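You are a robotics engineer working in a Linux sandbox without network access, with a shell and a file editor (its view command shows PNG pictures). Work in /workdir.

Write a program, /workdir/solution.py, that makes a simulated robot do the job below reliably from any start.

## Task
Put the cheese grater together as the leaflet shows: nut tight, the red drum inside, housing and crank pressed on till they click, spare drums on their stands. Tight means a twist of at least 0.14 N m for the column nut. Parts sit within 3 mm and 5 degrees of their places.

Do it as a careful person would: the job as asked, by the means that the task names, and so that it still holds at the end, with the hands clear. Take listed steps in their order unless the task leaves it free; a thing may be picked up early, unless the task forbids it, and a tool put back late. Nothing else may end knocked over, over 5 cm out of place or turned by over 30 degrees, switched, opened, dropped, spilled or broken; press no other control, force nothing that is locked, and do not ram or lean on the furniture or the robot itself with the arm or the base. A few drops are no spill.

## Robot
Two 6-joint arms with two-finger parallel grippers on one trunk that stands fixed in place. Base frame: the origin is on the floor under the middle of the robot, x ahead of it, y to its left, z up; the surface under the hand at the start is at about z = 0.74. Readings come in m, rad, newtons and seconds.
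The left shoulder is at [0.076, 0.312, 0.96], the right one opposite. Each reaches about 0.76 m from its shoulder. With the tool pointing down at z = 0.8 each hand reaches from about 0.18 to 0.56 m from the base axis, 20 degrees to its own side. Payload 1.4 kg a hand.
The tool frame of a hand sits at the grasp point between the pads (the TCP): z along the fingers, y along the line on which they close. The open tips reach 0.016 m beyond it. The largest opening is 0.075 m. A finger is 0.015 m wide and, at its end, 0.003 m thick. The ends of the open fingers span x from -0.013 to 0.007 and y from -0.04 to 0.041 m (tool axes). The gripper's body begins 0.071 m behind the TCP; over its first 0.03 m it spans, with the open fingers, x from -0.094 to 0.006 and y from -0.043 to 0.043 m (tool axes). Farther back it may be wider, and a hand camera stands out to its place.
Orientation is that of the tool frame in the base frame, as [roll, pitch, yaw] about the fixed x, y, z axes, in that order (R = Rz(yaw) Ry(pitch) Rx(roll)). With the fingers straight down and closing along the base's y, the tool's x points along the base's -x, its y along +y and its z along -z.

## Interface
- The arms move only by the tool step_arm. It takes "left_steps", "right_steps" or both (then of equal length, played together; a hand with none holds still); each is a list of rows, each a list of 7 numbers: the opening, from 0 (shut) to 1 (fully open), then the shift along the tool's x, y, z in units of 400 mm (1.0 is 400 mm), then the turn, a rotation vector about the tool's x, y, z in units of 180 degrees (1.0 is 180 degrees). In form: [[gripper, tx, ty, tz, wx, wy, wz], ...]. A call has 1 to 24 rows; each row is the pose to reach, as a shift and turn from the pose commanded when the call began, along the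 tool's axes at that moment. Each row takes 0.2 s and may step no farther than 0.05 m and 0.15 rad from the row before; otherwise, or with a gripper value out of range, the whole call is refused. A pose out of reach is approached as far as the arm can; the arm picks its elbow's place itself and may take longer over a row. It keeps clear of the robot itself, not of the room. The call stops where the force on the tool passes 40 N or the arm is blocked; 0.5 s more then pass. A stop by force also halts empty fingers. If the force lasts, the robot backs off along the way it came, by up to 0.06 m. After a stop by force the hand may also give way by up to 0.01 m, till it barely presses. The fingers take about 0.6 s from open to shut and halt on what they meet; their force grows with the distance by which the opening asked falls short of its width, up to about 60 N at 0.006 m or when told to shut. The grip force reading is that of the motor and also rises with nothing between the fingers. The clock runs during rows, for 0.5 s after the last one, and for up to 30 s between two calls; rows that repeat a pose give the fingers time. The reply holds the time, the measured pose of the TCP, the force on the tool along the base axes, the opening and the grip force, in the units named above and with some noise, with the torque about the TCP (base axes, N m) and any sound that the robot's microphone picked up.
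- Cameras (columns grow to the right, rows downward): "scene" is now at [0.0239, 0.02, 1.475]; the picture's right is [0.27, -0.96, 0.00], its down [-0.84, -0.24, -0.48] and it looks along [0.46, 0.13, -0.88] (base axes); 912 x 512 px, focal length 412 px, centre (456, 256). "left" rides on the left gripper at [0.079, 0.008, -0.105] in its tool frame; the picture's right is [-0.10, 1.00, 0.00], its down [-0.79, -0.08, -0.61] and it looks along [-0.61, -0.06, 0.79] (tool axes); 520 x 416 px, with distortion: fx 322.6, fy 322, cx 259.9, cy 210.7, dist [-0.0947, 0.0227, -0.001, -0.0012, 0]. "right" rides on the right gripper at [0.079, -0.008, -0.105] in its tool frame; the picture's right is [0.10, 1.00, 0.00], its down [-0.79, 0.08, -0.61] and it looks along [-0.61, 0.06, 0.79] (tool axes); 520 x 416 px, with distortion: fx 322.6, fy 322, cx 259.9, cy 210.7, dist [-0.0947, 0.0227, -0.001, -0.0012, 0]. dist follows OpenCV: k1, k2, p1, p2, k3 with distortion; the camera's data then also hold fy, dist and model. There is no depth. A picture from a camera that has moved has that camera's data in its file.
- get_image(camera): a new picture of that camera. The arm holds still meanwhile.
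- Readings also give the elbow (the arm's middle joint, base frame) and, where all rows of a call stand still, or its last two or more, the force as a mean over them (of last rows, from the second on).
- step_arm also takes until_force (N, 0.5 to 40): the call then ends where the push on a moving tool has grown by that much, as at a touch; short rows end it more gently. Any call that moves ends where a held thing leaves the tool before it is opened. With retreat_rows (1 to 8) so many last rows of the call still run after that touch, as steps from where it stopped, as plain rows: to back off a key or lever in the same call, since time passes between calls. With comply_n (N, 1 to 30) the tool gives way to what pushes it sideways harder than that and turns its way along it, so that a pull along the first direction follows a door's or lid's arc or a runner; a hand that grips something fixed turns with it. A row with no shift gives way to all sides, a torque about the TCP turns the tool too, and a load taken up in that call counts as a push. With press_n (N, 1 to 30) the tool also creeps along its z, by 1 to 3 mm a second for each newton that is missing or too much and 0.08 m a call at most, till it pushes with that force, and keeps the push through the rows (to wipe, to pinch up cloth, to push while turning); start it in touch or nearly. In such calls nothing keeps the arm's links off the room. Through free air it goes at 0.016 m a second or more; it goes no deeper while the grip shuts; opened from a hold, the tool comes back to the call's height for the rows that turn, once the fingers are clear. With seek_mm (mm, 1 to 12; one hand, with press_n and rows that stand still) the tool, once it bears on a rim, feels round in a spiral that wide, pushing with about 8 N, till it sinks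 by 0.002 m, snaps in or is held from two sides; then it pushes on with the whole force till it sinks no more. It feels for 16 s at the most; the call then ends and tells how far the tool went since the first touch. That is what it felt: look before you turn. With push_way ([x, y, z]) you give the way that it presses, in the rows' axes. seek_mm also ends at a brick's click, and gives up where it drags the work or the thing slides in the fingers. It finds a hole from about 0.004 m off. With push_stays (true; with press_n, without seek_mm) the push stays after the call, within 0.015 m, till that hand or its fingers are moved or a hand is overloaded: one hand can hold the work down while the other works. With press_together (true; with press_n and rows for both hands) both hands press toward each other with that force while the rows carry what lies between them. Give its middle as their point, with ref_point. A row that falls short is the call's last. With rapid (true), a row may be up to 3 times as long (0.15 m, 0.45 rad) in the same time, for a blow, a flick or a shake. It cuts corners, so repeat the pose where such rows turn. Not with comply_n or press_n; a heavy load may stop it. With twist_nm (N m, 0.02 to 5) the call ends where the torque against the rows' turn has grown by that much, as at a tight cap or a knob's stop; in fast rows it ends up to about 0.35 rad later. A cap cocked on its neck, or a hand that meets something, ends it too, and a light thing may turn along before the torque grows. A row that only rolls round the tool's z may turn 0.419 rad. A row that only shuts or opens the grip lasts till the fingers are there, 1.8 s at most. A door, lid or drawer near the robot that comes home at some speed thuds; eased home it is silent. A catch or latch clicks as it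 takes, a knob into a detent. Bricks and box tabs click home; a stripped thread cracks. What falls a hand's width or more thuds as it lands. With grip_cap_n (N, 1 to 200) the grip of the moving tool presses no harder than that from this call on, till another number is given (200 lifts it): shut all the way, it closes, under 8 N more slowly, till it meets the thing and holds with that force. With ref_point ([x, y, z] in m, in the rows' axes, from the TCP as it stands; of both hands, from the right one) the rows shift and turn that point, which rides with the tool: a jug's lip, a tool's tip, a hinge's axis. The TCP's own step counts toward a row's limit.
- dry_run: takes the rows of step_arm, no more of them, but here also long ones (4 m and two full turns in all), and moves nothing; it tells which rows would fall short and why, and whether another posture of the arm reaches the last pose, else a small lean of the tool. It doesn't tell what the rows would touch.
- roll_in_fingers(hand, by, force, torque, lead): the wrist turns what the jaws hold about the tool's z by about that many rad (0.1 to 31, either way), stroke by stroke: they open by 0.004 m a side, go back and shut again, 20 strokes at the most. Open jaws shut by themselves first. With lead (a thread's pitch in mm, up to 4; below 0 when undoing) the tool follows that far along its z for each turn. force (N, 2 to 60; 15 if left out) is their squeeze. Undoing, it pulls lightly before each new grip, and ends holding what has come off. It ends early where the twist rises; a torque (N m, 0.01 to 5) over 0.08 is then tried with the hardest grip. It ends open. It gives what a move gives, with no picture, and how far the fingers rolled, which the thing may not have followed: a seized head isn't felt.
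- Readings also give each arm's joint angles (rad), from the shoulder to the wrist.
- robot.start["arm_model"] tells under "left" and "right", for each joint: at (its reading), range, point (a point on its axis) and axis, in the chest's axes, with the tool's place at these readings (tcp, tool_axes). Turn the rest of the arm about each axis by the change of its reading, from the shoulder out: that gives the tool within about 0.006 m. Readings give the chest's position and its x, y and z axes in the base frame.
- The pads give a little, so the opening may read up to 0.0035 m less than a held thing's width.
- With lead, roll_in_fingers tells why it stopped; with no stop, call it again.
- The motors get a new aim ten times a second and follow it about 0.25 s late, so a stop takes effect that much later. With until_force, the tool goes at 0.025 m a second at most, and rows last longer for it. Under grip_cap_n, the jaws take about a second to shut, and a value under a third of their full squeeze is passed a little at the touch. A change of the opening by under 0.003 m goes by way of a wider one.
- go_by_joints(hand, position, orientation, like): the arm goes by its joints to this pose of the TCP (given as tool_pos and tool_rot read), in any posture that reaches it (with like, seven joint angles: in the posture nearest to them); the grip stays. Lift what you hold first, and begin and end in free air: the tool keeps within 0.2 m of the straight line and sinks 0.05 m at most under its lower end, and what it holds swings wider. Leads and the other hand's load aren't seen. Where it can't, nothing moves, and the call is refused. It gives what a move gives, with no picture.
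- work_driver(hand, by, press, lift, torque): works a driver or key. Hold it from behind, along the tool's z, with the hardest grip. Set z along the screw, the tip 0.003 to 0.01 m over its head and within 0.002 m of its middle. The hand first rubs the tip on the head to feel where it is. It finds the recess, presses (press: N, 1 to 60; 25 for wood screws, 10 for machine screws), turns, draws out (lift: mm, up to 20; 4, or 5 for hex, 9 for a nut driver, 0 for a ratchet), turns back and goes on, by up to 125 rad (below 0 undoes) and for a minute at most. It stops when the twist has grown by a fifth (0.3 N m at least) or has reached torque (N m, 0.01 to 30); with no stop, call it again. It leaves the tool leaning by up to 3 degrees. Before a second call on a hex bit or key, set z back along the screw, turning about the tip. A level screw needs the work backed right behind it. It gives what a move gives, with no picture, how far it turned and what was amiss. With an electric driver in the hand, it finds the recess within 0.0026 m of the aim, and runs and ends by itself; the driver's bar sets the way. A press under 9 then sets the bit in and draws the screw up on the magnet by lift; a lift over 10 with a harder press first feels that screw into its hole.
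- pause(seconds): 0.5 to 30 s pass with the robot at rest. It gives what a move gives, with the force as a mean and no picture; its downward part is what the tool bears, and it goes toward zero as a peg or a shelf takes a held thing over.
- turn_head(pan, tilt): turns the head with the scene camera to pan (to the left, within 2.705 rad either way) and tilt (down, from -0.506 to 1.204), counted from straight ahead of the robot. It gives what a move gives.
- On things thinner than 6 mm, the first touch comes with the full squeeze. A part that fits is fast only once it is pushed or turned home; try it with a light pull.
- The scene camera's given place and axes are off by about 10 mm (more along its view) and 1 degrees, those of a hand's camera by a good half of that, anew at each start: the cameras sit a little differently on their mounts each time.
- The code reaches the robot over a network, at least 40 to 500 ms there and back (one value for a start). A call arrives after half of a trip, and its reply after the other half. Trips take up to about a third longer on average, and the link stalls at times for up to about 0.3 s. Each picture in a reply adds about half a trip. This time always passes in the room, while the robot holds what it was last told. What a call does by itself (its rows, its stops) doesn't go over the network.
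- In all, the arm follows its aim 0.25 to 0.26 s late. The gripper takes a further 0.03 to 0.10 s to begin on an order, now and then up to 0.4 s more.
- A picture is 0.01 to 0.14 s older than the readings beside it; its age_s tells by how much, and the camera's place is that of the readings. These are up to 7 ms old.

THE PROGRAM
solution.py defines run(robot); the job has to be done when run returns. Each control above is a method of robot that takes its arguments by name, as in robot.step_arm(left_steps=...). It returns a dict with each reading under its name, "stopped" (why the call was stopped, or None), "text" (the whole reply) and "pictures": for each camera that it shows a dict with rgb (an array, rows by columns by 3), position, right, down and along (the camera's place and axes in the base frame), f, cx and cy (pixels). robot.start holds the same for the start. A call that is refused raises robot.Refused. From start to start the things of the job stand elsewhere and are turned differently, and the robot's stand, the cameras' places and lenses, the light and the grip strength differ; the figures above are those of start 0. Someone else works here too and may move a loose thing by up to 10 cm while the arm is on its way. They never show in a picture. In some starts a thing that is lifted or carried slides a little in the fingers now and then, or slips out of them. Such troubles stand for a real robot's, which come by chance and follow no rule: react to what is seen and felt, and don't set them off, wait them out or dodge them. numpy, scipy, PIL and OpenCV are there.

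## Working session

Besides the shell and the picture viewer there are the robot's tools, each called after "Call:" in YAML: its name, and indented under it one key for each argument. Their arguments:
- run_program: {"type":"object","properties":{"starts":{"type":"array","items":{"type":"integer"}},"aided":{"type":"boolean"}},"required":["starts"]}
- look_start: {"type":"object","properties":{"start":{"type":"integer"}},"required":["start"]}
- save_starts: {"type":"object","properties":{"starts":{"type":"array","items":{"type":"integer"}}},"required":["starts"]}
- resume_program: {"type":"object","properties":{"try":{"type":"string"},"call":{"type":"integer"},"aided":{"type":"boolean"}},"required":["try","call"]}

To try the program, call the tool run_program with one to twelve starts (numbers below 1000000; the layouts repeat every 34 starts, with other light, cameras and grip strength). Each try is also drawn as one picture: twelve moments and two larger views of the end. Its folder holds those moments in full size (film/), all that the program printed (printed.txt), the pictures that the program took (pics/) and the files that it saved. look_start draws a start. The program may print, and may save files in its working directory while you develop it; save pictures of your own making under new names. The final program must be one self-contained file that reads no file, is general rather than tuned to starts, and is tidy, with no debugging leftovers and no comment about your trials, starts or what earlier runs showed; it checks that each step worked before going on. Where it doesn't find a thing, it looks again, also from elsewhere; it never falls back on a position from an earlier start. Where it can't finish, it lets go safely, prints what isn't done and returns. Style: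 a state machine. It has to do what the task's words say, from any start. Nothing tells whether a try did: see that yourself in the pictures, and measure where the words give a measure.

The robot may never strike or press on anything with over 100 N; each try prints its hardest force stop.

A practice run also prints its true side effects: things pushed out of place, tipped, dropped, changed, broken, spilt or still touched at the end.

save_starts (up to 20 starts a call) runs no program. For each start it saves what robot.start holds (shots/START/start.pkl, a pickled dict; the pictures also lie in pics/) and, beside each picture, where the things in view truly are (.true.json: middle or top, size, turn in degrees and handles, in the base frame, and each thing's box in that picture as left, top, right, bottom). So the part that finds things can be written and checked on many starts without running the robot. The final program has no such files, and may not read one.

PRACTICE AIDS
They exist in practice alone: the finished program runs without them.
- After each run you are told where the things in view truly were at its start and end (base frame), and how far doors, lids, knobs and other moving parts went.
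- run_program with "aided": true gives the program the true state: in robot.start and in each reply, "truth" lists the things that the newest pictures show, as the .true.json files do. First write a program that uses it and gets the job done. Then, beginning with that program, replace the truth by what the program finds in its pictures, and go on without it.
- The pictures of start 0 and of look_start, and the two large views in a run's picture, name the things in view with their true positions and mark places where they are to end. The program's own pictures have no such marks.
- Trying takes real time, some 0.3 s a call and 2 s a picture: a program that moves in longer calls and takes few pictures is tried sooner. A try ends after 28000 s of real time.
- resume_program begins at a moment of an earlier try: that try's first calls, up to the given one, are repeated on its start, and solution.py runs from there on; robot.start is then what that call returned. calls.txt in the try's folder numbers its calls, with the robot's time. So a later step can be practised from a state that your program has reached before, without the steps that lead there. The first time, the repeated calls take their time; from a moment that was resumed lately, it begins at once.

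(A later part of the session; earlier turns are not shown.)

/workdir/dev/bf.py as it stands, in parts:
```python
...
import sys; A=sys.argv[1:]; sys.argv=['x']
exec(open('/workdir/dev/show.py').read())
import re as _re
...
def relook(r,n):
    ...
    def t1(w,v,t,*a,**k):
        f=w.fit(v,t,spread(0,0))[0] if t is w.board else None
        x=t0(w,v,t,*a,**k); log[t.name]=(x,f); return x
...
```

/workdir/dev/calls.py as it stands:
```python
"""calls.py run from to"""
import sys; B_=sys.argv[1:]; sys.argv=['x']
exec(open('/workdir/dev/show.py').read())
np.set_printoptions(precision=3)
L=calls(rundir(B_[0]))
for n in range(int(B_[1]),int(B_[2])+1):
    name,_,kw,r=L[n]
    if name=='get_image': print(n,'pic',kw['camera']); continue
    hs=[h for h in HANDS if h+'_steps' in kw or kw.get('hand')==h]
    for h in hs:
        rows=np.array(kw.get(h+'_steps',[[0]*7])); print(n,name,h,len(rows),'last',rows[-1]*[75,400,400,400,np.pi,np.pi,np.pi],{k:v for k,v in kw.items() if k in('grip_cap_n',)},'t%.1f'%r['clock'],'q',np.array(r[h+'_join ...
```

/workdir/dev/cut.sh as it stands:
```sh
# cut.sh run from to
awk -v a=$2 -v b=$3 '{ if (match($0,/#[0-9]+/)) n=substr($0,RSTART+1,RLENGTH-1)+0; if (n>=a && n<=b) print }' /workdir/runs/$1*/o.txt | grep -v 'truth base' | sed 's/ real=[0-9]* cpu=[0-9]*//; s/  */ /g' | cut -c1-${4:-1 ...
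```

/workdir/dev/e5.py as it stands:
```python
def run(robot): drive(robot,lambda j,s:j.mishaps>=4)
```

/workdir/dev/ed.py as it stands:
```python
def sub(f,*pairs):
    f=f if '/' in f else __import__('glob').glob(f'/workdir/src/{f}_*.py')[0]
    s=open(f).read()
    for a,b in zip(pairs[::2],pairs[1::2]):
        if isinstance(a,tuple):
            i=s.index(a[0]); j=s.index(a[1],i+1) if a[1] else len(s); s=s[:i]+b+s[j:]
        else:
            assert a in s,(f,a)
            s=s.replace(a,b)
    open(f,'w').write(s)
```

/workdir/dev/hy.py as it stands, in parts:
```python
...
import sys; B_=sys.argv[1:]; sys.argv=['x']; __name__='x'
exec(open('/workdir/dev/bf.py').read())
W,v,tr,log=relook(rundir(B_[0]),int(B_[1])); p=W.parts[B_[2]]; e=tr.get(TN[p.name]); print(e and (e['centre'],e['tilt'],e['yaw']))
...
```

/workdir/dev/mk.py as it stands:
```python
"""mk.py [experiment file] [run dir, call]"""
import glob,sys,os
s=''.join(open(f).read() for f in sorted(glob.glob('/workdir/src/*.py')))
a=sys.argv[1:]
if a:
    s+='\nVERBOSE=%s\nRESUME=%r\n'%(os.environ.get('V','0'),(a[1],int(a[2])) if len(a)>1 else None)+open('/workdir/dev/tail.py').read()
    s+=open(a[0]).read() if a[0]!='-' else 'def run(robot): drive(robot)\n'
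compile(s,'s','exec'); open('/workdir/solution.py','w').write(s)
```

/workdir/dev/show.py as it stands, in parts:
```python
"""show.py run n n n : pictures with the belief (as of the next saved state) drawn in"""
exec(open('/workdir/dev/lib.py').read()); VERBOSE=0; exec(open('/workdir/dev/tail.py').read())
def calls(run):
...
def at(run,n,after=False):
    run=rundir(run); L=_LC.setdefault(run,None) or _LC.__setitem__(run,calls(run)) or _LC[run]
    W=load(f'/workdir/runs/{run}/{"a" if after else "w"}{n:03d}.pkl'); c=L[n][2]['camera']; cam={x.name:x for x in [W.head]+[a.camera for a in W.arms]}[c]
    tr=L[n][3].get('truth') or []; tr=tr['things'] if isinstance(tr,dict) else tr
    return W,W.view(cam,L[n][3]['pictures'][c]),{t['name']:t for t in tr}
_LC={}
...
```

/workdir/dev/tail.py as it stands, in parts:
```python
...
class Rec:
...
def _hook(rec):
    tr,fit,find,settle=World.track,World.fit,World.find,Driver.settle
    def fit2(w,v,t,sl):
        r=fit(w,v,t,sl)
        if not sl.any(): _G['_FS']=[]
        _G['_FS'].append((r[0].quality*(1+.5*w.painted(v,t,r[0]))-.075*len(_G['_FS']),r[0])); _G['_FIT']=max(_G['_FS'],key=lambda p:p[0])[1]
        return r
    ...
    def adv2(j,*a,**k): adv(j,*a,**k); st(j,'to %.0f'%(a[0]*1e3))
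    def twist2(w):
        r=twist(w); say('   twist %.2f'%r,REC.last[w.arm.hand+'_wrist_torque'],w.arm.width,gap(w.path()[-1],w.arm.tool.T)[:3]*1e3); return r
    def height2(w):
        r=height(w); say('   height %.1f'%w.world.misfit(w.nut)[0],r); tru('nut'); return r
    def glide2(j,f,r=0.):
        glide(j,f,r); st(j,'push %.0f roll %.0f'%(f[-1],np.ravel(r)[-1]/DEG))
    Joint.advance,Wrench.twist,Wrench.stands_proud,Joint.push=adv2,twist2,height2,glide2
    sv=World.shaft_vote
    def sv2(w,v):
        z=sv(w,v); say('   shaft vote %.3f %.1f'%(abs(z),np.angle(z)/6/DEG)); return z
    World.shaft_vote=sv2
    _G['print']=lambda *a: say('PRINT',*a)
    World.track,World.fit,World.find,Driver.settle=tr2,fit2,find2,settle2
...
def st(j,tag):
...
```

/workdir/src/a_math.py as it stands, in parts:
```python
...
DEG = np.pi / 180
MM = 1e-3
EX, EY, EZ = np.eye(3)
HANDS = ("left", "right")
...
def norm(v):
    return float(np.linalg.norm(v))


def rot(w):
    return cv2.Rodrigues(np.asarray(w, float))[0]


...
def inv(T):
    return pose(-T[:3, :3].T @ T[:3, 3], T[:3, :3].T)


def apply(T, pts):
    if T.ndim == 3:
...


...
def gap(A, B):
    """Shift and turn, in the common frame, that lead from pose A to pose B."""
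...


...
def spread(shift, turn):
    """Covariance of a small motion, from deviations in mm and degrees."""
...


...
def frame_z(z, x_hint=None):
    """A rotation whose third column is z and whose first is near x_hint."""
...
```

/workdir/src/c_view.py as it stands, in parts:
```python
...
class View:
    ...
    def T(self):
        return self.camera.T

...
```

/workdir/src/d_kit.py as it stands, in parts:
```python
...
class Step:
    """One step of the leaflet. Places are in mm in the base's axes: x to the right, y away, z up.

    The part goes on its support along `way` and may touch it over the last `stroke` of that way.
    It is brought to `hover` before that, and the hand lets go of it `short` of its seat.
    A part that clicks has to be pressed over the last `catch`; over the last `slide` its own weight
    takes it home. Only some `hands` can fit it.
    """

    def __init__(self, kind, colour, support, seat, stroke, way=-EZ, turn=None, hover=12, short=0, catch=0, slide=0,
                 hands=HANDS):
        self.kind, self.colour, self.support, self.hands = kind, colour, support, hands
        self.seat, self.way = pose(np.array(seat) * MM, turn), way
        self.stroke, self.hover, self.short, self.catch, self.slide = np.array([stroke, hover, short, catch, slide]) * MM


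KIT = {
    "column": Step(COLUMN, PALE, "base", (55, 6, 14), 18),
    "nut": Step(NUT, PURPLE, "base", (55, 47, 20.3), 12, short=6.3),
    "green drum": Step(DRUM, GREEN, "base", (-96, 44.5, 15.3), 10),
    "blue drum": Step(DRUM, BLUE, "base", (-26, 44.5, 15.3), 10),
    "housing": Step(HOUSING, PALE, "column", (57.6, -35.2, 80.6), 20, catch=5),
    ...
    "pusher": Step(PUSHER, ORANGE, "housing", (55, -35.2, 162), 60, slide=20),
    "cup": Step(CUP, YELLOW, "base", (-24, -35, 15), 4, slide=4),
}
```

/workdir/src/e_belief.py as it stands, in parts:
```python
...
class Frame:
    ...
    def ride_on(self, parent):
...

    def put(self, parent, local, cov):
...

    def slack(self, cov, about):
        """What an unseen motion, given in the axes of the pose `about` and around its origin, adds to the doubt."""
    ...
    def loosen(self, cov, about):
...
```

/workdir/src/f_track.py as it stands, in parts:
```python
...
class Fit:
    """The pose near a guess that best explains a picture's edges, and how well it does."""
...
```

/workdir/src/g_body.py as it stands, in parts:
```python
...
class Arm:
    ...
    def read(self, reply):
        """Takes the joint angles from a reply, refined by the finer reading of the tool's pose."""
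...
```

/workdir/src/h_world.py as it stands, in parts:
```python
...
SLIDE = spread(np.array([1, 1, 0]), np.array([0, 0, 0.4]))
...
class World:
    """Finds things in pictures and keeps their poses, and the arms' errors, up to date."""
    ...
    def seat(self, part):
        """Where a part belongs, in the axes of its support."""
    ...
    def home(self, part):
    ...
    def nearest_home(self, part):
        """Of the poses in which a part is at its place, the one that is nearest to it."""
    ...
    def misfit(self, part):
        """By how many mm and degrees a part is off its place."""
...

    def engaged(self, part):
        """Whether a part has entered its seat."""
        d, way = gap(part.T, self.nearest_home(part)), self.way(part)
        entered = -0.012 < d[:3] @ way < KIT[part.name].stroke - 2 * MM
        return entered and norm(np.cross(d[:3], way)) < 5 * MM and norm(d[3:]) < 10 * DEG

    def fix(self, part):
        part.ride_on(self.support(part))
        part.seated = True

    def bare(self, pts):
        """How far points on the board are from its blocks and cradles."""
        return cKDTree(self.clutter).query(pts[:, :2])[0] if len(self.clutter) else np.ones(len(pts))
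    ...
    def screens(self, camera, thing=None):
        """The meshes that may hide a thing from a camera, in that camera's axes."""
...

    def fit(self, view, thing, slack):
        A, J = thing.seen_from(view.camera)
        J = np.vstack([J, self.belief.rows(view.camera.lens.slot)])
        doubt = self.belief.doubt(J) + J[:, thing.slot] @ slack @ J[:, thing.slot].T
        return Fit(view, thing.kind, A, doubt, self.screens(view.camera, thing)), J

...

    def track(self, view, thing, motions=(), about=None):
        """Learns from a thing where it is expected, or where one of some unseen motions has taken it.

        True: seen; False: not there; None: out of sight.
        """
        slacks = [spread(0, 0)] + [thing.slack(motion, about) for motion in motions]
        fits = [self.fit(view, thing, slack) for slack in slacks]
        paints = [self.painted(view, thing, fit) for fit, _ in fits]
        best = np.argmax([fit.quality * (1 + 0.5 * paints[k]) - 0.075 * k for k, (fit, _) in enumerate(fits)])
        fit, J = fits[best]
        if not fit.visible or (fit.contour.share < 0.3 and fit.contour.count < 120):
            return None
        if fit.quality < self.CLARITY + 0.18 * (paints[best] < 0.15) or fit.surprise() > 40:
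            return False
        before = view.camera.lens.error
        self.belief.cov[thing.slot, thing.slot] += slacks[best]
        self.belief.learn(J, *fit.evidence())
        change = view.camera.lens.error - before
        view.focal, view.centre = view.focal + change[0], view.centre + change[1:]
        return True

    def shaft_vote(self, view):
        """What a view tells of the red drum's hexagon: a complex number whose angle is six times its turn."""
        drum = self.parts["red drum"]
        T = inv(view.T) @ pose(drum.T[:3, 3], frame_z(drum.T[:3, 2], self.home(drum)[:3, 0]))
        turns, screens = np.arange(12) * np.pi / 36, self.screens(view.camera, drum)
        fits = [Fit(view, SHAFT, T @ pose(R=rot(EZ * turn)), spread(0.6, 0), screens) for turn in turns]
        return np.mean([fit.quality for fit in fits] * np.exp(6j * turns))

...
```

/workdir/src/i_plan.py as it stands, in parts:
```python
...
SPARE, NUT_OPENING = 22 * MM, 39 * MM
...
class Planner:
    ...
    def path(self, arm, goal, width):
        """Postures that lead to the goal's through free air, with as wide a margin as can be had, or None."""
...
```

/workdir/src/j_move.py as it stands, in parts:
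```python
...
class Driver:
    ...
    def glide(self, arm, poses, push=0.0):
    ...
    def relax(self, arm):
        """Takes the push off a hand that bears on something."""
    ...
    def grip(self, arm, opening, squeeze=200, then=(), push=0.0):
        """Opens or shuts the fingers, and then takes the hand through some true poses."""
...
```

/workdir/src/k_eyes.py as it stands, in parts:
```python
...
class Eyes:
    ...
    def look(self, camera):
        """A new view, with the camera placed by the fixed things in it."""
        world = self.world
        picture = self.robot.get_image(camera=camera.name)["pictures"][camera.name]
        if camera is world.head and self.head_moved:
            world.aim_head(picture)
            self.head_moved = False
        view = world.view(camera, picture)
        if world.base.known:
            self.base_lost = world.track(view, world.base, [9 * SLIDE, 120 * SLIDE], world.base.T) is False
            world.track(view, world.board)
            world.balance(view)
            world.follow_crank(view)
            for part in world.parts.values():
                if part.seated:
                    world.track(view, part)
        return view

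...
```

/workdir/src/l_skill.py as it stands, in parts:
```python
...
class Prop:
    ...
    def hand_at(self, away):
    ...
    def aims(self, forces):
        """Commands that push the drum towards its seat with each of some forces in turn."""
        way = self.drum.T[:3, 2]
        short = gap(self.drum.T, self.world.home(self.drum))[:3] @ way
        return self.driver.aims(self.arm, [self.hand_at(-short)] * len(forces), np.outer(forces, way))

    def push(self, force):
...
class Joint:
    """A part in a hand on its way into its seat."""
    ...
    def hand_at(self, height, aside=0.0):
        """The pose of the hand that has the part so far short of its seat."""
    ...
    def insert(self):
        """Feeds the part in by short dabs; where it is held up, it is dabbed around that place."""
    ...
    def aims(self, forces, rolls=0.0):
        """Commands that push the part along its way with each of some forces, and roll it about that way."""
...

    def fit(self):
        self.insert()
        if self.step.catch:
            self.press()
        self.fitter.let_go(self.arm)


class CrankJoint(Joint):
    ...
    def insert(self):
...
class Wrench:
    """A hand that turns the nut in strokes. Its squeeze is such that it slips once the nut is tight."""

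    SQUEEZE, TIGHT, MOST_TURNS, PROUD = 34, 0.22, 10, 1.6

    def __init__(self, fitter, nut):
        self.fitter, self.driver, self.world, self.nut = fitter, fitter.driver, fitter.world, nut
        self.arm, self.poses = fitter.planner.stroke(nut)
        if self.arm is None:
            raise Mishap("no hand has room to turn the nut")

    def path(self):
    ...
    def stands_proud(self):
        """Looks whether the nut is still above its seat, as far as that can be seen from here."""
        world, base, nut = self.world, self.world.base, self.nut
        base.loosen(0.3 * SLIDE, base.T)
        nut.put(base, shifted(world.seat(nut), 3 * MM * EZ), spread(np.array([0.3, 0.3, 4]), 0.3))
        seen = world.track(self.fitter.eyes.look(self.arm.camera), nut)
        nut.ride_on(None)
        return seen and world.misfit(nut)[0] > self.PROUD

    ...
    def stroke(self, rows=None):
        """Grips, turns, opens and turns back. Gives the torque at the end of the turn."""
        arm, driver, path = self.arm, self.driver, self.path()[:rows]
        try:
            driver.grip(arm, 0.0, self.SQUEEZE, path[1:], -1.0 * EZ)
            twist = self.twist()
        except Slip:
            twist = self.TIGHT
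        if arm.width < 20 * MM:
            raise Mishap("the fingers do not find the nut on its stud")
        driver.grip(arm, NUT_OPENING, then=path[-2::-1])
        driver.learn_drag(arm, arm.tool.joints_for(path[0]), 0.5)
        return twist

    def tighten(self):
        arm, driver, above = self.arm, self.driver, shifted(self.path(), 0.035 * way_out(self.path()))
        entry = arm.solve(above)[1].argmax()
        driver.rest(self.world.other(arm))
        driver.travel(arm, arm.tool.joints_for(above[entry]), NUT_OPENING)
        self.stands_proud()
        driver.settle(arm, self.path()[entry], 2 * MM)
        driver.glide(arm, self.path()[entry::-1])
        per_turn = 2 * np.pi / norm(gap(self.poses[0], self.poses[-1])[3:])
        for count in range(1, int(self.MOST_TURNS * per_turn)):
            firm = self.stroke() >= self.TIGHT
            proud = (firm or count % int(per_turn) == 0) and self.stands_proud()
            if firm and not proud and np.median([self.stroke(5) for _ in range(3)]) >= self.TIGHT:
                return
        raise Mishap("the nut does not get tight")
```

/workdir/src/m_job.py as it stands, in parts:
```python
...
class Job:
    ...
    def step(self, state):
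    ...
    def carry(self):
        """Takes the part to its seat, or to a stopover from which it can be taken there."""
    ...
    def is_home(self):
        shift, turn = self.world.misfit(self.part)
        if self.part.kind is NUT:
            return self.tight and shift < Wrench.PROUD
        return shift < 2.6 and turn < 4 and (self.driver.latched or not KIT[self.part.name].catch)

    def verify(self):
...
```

```bash
cd /workdir; cat > /tmp/p6.py <<'E'
import sys; sys.path.insert(0,'/workdir/dev')
from ed import sub
sub('h','''    def fit(self, view, thing, slack):''','''    def fit(self, view, thing, mover, slack):''',
'J[:, thing.slot] @ slack @ J[:, thing.slot].T','J[:, mover.slot] @ slack @ J[:, mover.slot].T',
'''        """Learns from a thing where it is expected, or where one of some unseen motions has taken it.

        True: seen; False: not there; None: out of sight.
        """
        slacks = [spread(0, 0)] + [thing.slack(motion, about) for motion in motions]
        fits = [self.fit(view, thing, slack) for slack in slacks]
''','''        """Learns from a thing where it is expected, or where one of some unseen motions has taken it.

        The motions are its own, or those of a mover that it rides on.
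        True: seen; False: not there; None: out of sight.
        """
        mover = mover or thing
        slacks = [spread(0, 0)] + [mover.slack(motion, about) for motion in motions]
        fits = [self.fit(view, thing, mover, slack) for slack in slacks]
''','motions=(), about=None):','motions=(), about=None, mover=None):',
'self.belief.cov[thing.slot, thing.slot] += slacks[best]','self.belief.cov[mover.slot, mover.slot] += slacks[best]',
'''    def shaft_vote''','''    def track_base(self, view):
        """Follows the base, which slides when pushed, by its own edges or else by its column's."""
        base, column, slides = self.base, self.parts["column"], [9 * SLIDE, 120 * SLIDE]
        seen = self.track(view, base, slides, base.T)
        if not seen and column.seated:
            seen = self.track(view, column, slides, base.T, base) or seen
        return seen

    def shaft_vote''')
sub('k','world.track(view, world.base, [9 * SLIDE, 120 * SLIDE], world.base.T) is False','world.track_base(view) is False')
sub('l','''        world, base, nut = self.world, self.world.base, self.nut
        base.loosen(0.3 * SLIDE, base.T)
        nut.put(base,''','''        world, nut = self.world, self.nut
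        nut.put(world.base,''',
'''        driver.grip(arm, NUT_OPENING, then=path[-2::-1])
''','''        if twist >= self.TIGHT:
            driver.relax(arm)
        driver.grip(arm, NUT_OPENING, then=path[-2::-1])
        self.world.base.loosen(0.2 * SLIDE, self.world.base.T)
''',
'count % int(per_turn) == 0','count % min(int(per_turn), 8) == 0')
sub('/workdir/dev/tail.py','def fit2(w,v,t,sl):\n        r=fit(w,v,t,sl)','def fit2(w,v,t,m,sl):\n        r=fit(w,v,t,m,sl)')
sub('/workdir/dev/bf.py','w.fit(v,t,spread','w.fit(v,t,t,spread')
E
python3 /tmp/p6.py; cat > /tmp/b1.py <<'E'
import sys; sys.argv=['x']; __name__='x'
exec(open('/workdir/dev/bf.py').read())
for r,n in [('032_start95',86),('032_start95',99),('032_start95',112)]:
    b=at(r,n)[0].base.T; W,v,tr,log=relook(r,n); print({k:x[0] for k,x in log.items()},gap(b,W.base.T)*1e3)
E
python3 /tmp/b1.py; for r in 41 46 51 58 68; do awk '/== #.*verify (nut|pusher|cup)/{p=1} /choose/{p=0} p' runs/032_start$r/o.txt | grep -E 'misfit|(nut|pusher|cup) (True|False)' | cut -c1-130; done
```

```text
{'base': False, 'column': False, 'board': False} [0. 0. 0. 0. 0. 0.]
{'base': False, 'column': False, 'board': False} [0. 0. 0. 0. 0. 0.]
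{'base': False, 'column': False, 'board': False} [0. 0. 0. 0. 0. 0.]
     nut True q0.93 n89 s1 d[-0.1  0.2 -0.2 -3.2  0.8  0.1] err [-11.1  -2.8   0.1] tilt 3.1/0
   misfit 0.7 mm 3.1 deg in base [55.2 46.9 20.3]
     pusher True q0.70 n303 s3 d[ -1.7 -11.   -7.8   0.1   0.4  -0.5] err [-7.8  0.8 -0.8] tilt 1.2/0
   misfit 2.1 mm 1.4 deg in base [ 53.6 -34.5 161. ]
     cup True q0.87 n304 s6 d[ 0.8 -0.2 -1.6 -1.2  0.1  2.8] err [-7.7 -0.2  1.3] tilt 3.5/4
   misfit 1.9 mm 3.5 deg in base [-24.1 -32.7  16.7]
     nut True q0.79 n43 s3 d[-0.6  0.3  2.  -3.7 -1.3 -0.6] err [-12.3   1.1  -0.6] tilt 4.1/0
   misfit 1.5 mm 4.1 deg in base [53.1 46.6 19.6]
     pusher True q0.73 n244 s13 d[-0.4  1.5 -4.6  0.2  3.5  0.1] err [-12.6   0.1   0.2] tilt 0.6/0
     pusher True q0.67 n172 s27 d[-2.   1.3  0.6  0.2  0.4  0.3] err [-10.8   1.    0.4] tilt 0.3/0
   misfit 1.1 mm 3.1 deg in base [ 54.8 -34.2 162.2]
     cup True q0.82 n306 s1 d[-0.  -0.4  0.3  0.   0.6 -0.4] err [-9.6 -0.2  0.7] tilt 0.5/0
   misfit 1.0 mm 0.5 deg in base [-23.1 -34.4  15. ]
     nut True q0.93 n97 s1 d[-0.2  0.2  0.3 -2.5 -0.2  0.5] err [-10.7   0.6  -0.6] tilt 2.5/0
   misfit 0.9 mm 2.5 deg in base [54.5 47.5 19.6]
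     pusher True q0.68 n283 s16 d[  1.4 -11.5  -6.9   0.6  -0.6  -0.7] err [-8.9 -0.2 -0.5] tilt 0.9/0
   misfit 2.5 mm 1.4 deg in base [ 53.8 -34.8 161.4]
     cup True q0.83 n321 s4 d[-0.  -0.4 -0.5 -2.4  0.2  0.2] err [-8.7 -0.1  1.2] tilt 2.8/3
   misfit 1.5 mm 2.8 deg in base [-22.8 -34.9  16.5]
     nut True q0.96 n70 s1 d[ 0.  -0.  -0.7 -2.1  0.   0. ] err [-6.8 -0.4 -0.2] tilt 2.3/0
   misfit 0.9 mm 2.3 deg in base [55.4 46.7 20. ]
     pusher True q0.67 n288 s17 d[ -1.8 -10.   -8.6  -0.7  -3.3  -1.2] err [-7.5  1.7 -0.2] tilt 0.9/0
     pusher True q0.75 n214 s3 d[-0.2 -0.5 -3.8  1.2 -0.9 -3.5] err [-6.   1.8  2.9] tilt 1.0/0
     pusher True q0.74 n185 s24 d[ 0.3 -3.1  2.3 -1.1  0.7 -0.1] err [-5.   1.1  0.2] tilt 0.2/0
   misfit 2.3 mm 1.0 deg in base [ 54.3 -33.9 162.1]
     cup True q0.90 n301 s3 d[ 0.3 -0.2 -1.  -2.   0.5  0.6] err [-5.6  1.3  0.9] tilt 2.5/2
   misfit 1.4 mm 2.5 deg in base [-23.2 -34.2  16.3]
     nut True q0.95 n34 s2 d[-0.3 -3.4  0.7 -2.1  0.6  0.5] err [-12.6   2.8  -0.4] tilt 2.2/0
   misfit 1.1 mm 2.2 deg in base [55.2 46.4 19.8]
     pusher True q0.82 n213 s1 d[-0.3 -1.4  0.1  1.3 -0.2  0. ] err [-8.4 -0.2 -1. ] tilt 1.5/0
     pusher True q0.68 n174 s8 d[ 0.3  1.  -0.3 -0.1  0.1  0.2] err [-8.4 -0.2 -0.2] tilt 1.3/0
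   misfit 2.5 mm 1.2 deg in base [ 56.2 -34.7 161.6]
     cup True q0.87 n299 s2 d[-0.3  0.7 -0.3 -1.4  0.9 -0.1] err [-9.3  1.4  0.5] tilt 1.4/1
   misfit 0.9 mm 1.4 deg in base [-23.7 -34.6  15.8]
```

```bash
cd /workdir; for n in 85 98 111 116 119; do python3 dev/calls.py 032_start95 $n $n | cut -c1-4,100-200; done; cat > /tmp/b1.py <<'E'
import sys; sys.argv=['x']; __name__='x'
exec(open('/workdir/dev/bf.py').read())
for r,n in [('032_start95',k) for k in (86,99,112,117,120)]:
    W,v,tr=at(r,n); print(n,'age',_LC[r][n][3]['pictures']['right'].get('age_s'),'base err',(apply(W.base.T,[0,0,.016])-tr['grater base']['centre'])*1e3,v.T[:3,3]*1e3)
    for t in (W.base,W.parts['column'],W.board):
        A=inv(v.T)@t.T; M=carry(A[:3,3]-[0,0,.1])
        f=Fit(v,t.kind,A,M@spread(5,1.5)@M.T,W.screens(v.camera,t)); C=t.T@inv(f.A); g=gap(v.T,C); print('   ',t.name,'q%.2f'%f.quality,g[:3]*1e3,g[3:]/DEG)
E
python3 /tmp/b1.py; grep -h -B3 'misfit' runs/03[12]*/o.txt | grep 'housing True' | sed 's/.*tilt//' | tr '\n' ' '
```

```text
85 s2.1 q [ 0.342  1.293  0.653  0.637  0.672 -1.033] w 0.039  
98 s8.1 q [ 0.344  1.292  0.665  0.634  0.672 -1.031] w 0.0391  
111 74.7 q [ 0.344  1.293  0.66   0.635  0.665 -1.03 ] w 0.039  
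116 87.6 q [ 0.344  1.279  0.712  0.618  0.672 -1.019] w 0.0388  
119 94.6 q [ 0.34   1.257  0.77   0.578  0.693 -1.   ] w 0.0388  
86 age 0.023 base err [-4.4 -3.6 -0. ] [ 600.3 -129.6  795.2]
    base q0.41 [-10.5 -12.2 -10.6] [ 0.6 -0.5 -0.1]
    column q0.70 [ -0.    2.3 -11.9] [-1.5  3.   4.1]
    board q0.56 [-15.8   2.3 -15.3] [ 0.1  3.3 -1.6]
99 age 0.017 base err [-4.7 -2.4 -0. ] [ 598.  -130.3  791.7]
    base q0.52 [ -9.3 -14.   -9.1] [ 0.6  1.5 -0.1]
    column q0.72 [-1.4  3.9 -8.4] [-1.2  2.4  2.9]
    board q0.53 [-15.4   6.6 -12. ] [ 0.4  2.8 -3.2]
112 age 0.041 base err [-3.4 -1.9 -0. ] [ 598.1 -128.7  792.6]
    base q0.42 [ -5.1  -6.5 -15.3] [1.2 1.1 1.3]
    column q0.44 [ 8.1  4.  -6.9] [-2.9  1.4  5.5]
    board q0.82 [ -4.2   6.3 -14.4] [0.3 3.  2.6]
117 age 0.019 base err [-3.6 -2.4 -0. ] [ 590.9 -132.2  785.5]
    base q0.54 [-1.5 -3.8  0.4] [-1.3  0.4 -0.1]
    column q0.78 [-8.9  0.1 -1.6] [-0.8  0.7 -2.4]
    board q0.60 [-12.9  -1.2  -1.3] [-0.8  2.9 -4.5]
120 age 0.031 base err [-3.3 -3.  -0. ] [ 586.7 -137.1  782.1]
    base q0.65 [3.4 3.2 2.6] [-0.2 -0.9 -0. ]
    column q0.73 [-5.5  1.1  4.4] [-0.8 -1.1 -2.9]
    board q0.79 [2.2 0.  3.3] [ 0.1  3.4 -0.3]
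 1.0/0  2.1/0  1.3/0  0.9/0  1.6/0  0.3/0  0.6/0  2.5/0  2.3/0  2.3/0  2.1/0  0.4/0  1.7/0 
```

```bash
cd /workdir; cat > /tmp/p7.py <<'E'
import sys; sys.path.insert(0,'/workdir/dev')
from ed import sub
sub('h','''    def fix(self, part):
        part.ride_on(self.support(part))
        part.seated = True
''','''    def fix(self, part):
        """From now on a part rides on its support, whose seat places it better than a picture does."""
        support = self.support(part)
        part.put(support, inv(support.T) @ self.nearest_home(part), spread(0.8, 0.5))
        part.seated = True
''',
'''    def engaged(self, part):
        """Whether a part has entered its seat."""
        d, way = gap(part.T, self.nearest_home(part)), self.way(part)
        entered = -0.012 < d[:3] @ way < KIT[part.name].stroke - 2 * MM
        return entered and norm(np.cross(d[:3], way)) < 5 * MM and norm(d[3:]) < 10 * DEG
''','''    def short(self, part):
        """How far a part has yet to go along its way."""
        return gap(part.T, self.home(part))[:3] @ self.way(part)

    def engaged(self, part):
        """Whether a part has entered its seat."""
        d = gap(part.T, self.nearest_home(part))
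        entered = -0.012 < self.short(part) < KIT[part.name].stroke - 2 * MM
        return entered and norm(np.cross(d[:3], self.way(part))) < 5 * MM and norm(d[3:]) < 10 * DEG
''')
sub('l','''        way = self.drum.T[:3, 2]
        short = gap(self.drum.T, self.world.home(self.drum))[:3] @ way
        return self.driver.aims(self.arm, [self.hand_at(-short)] * len(forces), np.outer(forces, way))
''','''        seated = self.hand_at(-self.world.short(self.drum))
        return self.driver.aims(self.arm, [seated] * len(forces), np.outer(forces, self.drum.T[:3, 2]))
''',
'world.misfit(nut)[0] > self.PROUD','world.short(nut) > self.PROUD','0.22, 10, 1.6','0.22, 10, 1.5 * MM',
'''    def fit(self):
        self.insert()
        if self.step.catch:
''','''    def rub(self):
        """Moves the part round in small circles under a light push, so that it settles into a shallow seat."""
        radii = self.step.rub * np.r_[0.5, np.ones(9), np.linspace(0.8, 0, 5)]
        circle = [radius * frame_z(self.way) @ rot(EZ * 0.8 * k) @ EX for k, radius in enumerate(radii)]
        self.driver.glide(self.arm, [self.hand_at(-4 * MM, aside) for aside in circle])
        self.world.base.loosen(SLIDE, self.world.base.T)

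    def fit(self):
        self.insert()
        if self.step.rub:
            self.rub()
        if self.step.catch:
''')
sub('d','''    takes it home. Only some `hands` can fit it.''','''    takes it home; into a shallow seat it is worked in circles of radius `rub`. Only some `hands` can fit it.''',
'''                 hands=HANDS):''','''                 rub=0, hands=HANDS):''',
'''        self.stroke, self.hover, self.short, self.catch, self.slide = np.array([stroke, hover, short, catch, slide]) * MM
''','''        self.stroke, self.hover, self.short = stroke * MM, hover * MM, short * MM
        self.catch, self.slide, self.rub = catch * MM, slide * MM, rub * MM
''','(-24, -35, 15), 4, slide=4)','(-24, -35, 14.8), 4, slide=4, rub=2)')
sub('m','''            return self.tight and shift < Wrench.PROUD
        return shift < 2.6 and turn < 4 and (self.driver.latched or not KIT[self.part.name].catch)
''','''            return self.tight and shift < 2.6 and self.world.short(self.part) < Wrench.PROUD
        return shift < 2.6 and turn < (2.5 if step.rub else 4) and (self.driver.latched or not step.catch)
''','''        shift, turn = self.world.misfit(self.part)
''','''        step, (shift, turn) = KIT[self.part.name], self.world.misfit(self.part)
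''')
sub('/workdir/dev/tail.py',"    sv=World.shaft_vote\n","    rub=Joint.rub\n    def rub2(j): rub(j); st(j,'rub')\n    Joint.rub=rub2\n    sv=World.shaft_vote\n")
E
python3 /tmp/p7.py; python3 dev/mk.py -;  OMP_NUM_THREADS=1 python3 dev/fake.py '[0]' & OMP_NUM_THREADS=1 python3 dev/fake.py '[27]' 0.03; wait;  python3 dev/mk.py dev/e5.py; bash dev/cut.sh 032_start46 299 325 | cut -c1-150; du -sh runs; df -h . | tail -1
```

```text
0 t=522 calls 269 cpu 15 [] ['PRINT The grater is assembled.']
27 t=730 calls 376 cpu 27 [] ['PRINT Trouble: the blue drum is not seen in the hand.', 'PRINT Trouble: the held thing left the tool.', 'PRINT Trouble: the held thing left the tool.', 'PRINT Trouble: the chute is not seen at its place.', 'PRINT Trouble: the cup is not seen in the hand.', 'PRINT The grater is assembled.']
 #299 pic scene
 cup True q0.79 n60 s1 d[ 0. 0.1 -0.2 -0.1 0. 0. ] err [-4.7 1.5 -5.3] tilt 1.1/0
== #299 t=844 inspect cup
 #301 pic left
 cup True q0.88 n325 s0 d[ 0. -0. -0. -0.6 -0.9 1. ] err [-9.6 -0.1 0.6] tilt 0.1/0
 find cup True 1.31 err [-9.6 -0.1 0.6] tilt 0.1/0
== #301 t=852 plan cup
 plan left tilt 40 at [-2.4 -4.2 47.4] w 0.057 seat True cost 1.3
== #301 t=852 pick cup
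 #303 pic left
 cup True q0.88 n286 s1 d[ 0.1 0.3 0.9 -0.3 0.4 0.2] err [-9.1 0.3 0.8] tilt 0.3/0
== #305 t=861 carry cup
 #307 pic left
 cup True q0.75 n301 s1 d[ 0.1 -0.2 0.9 0.3 -0.1 0.2] err [-8.9 1. 0.9] tilt 0.8/1
 #309 pic left
 cup True q0.54 n201 s7 d[ 2.2 -0.1 1.3 7. 0.4 -0.3] err [-9.2 -0.6 6.3] tilt 7.3/9
 #311 pic left
 cup True q0.83 n309 s19 d[ 0.9 -4.7 7.7 -15.1 3.6 3.2] err [-9.6 1. 0.7] tilt 15.7/16
 #313 pic left
 cup True q0.79 n309 s1 d[ 0.1 0. 0.3 -0. 0.2 0.2] err [-9.1 1.6 0.8] tilt 0.4/0
== #317 t=889 inspect cup
 #319 pic left
 cup True q0.85 n276 s0 d[-0. 0. -0. 0.3 -0.7 0.6] err [-9.8 0.9 0.8] tilt 0.5/0
 find cup True 1.31 err [-9.8 0.9 0.8] tilt 0.5/0
== #319 t=891 plan cup
 plan left tilt 50 at [-3.7 3.7 46.5] w 0.057 seat True cost 1.8
== #319 t=891 pick cup
 #321 pic left
 cup True q0.86 n298 s1 d[-0.5 0.4 1. -0.7 -0.7 -0.4] err [-9.7 0.3 1.2] tilt 0.2/0
== #323 t=902 carry cup
 #325 pic left
 cup True q0.92 n202 s1 d[ 0.2 0.5 1. -0.8 0. 0. ] err [-8.8 -0.8 1.8] tilt 1.1/0
5.3G	runs
/dev/vda        252G  7.0G   75G   9% /
```

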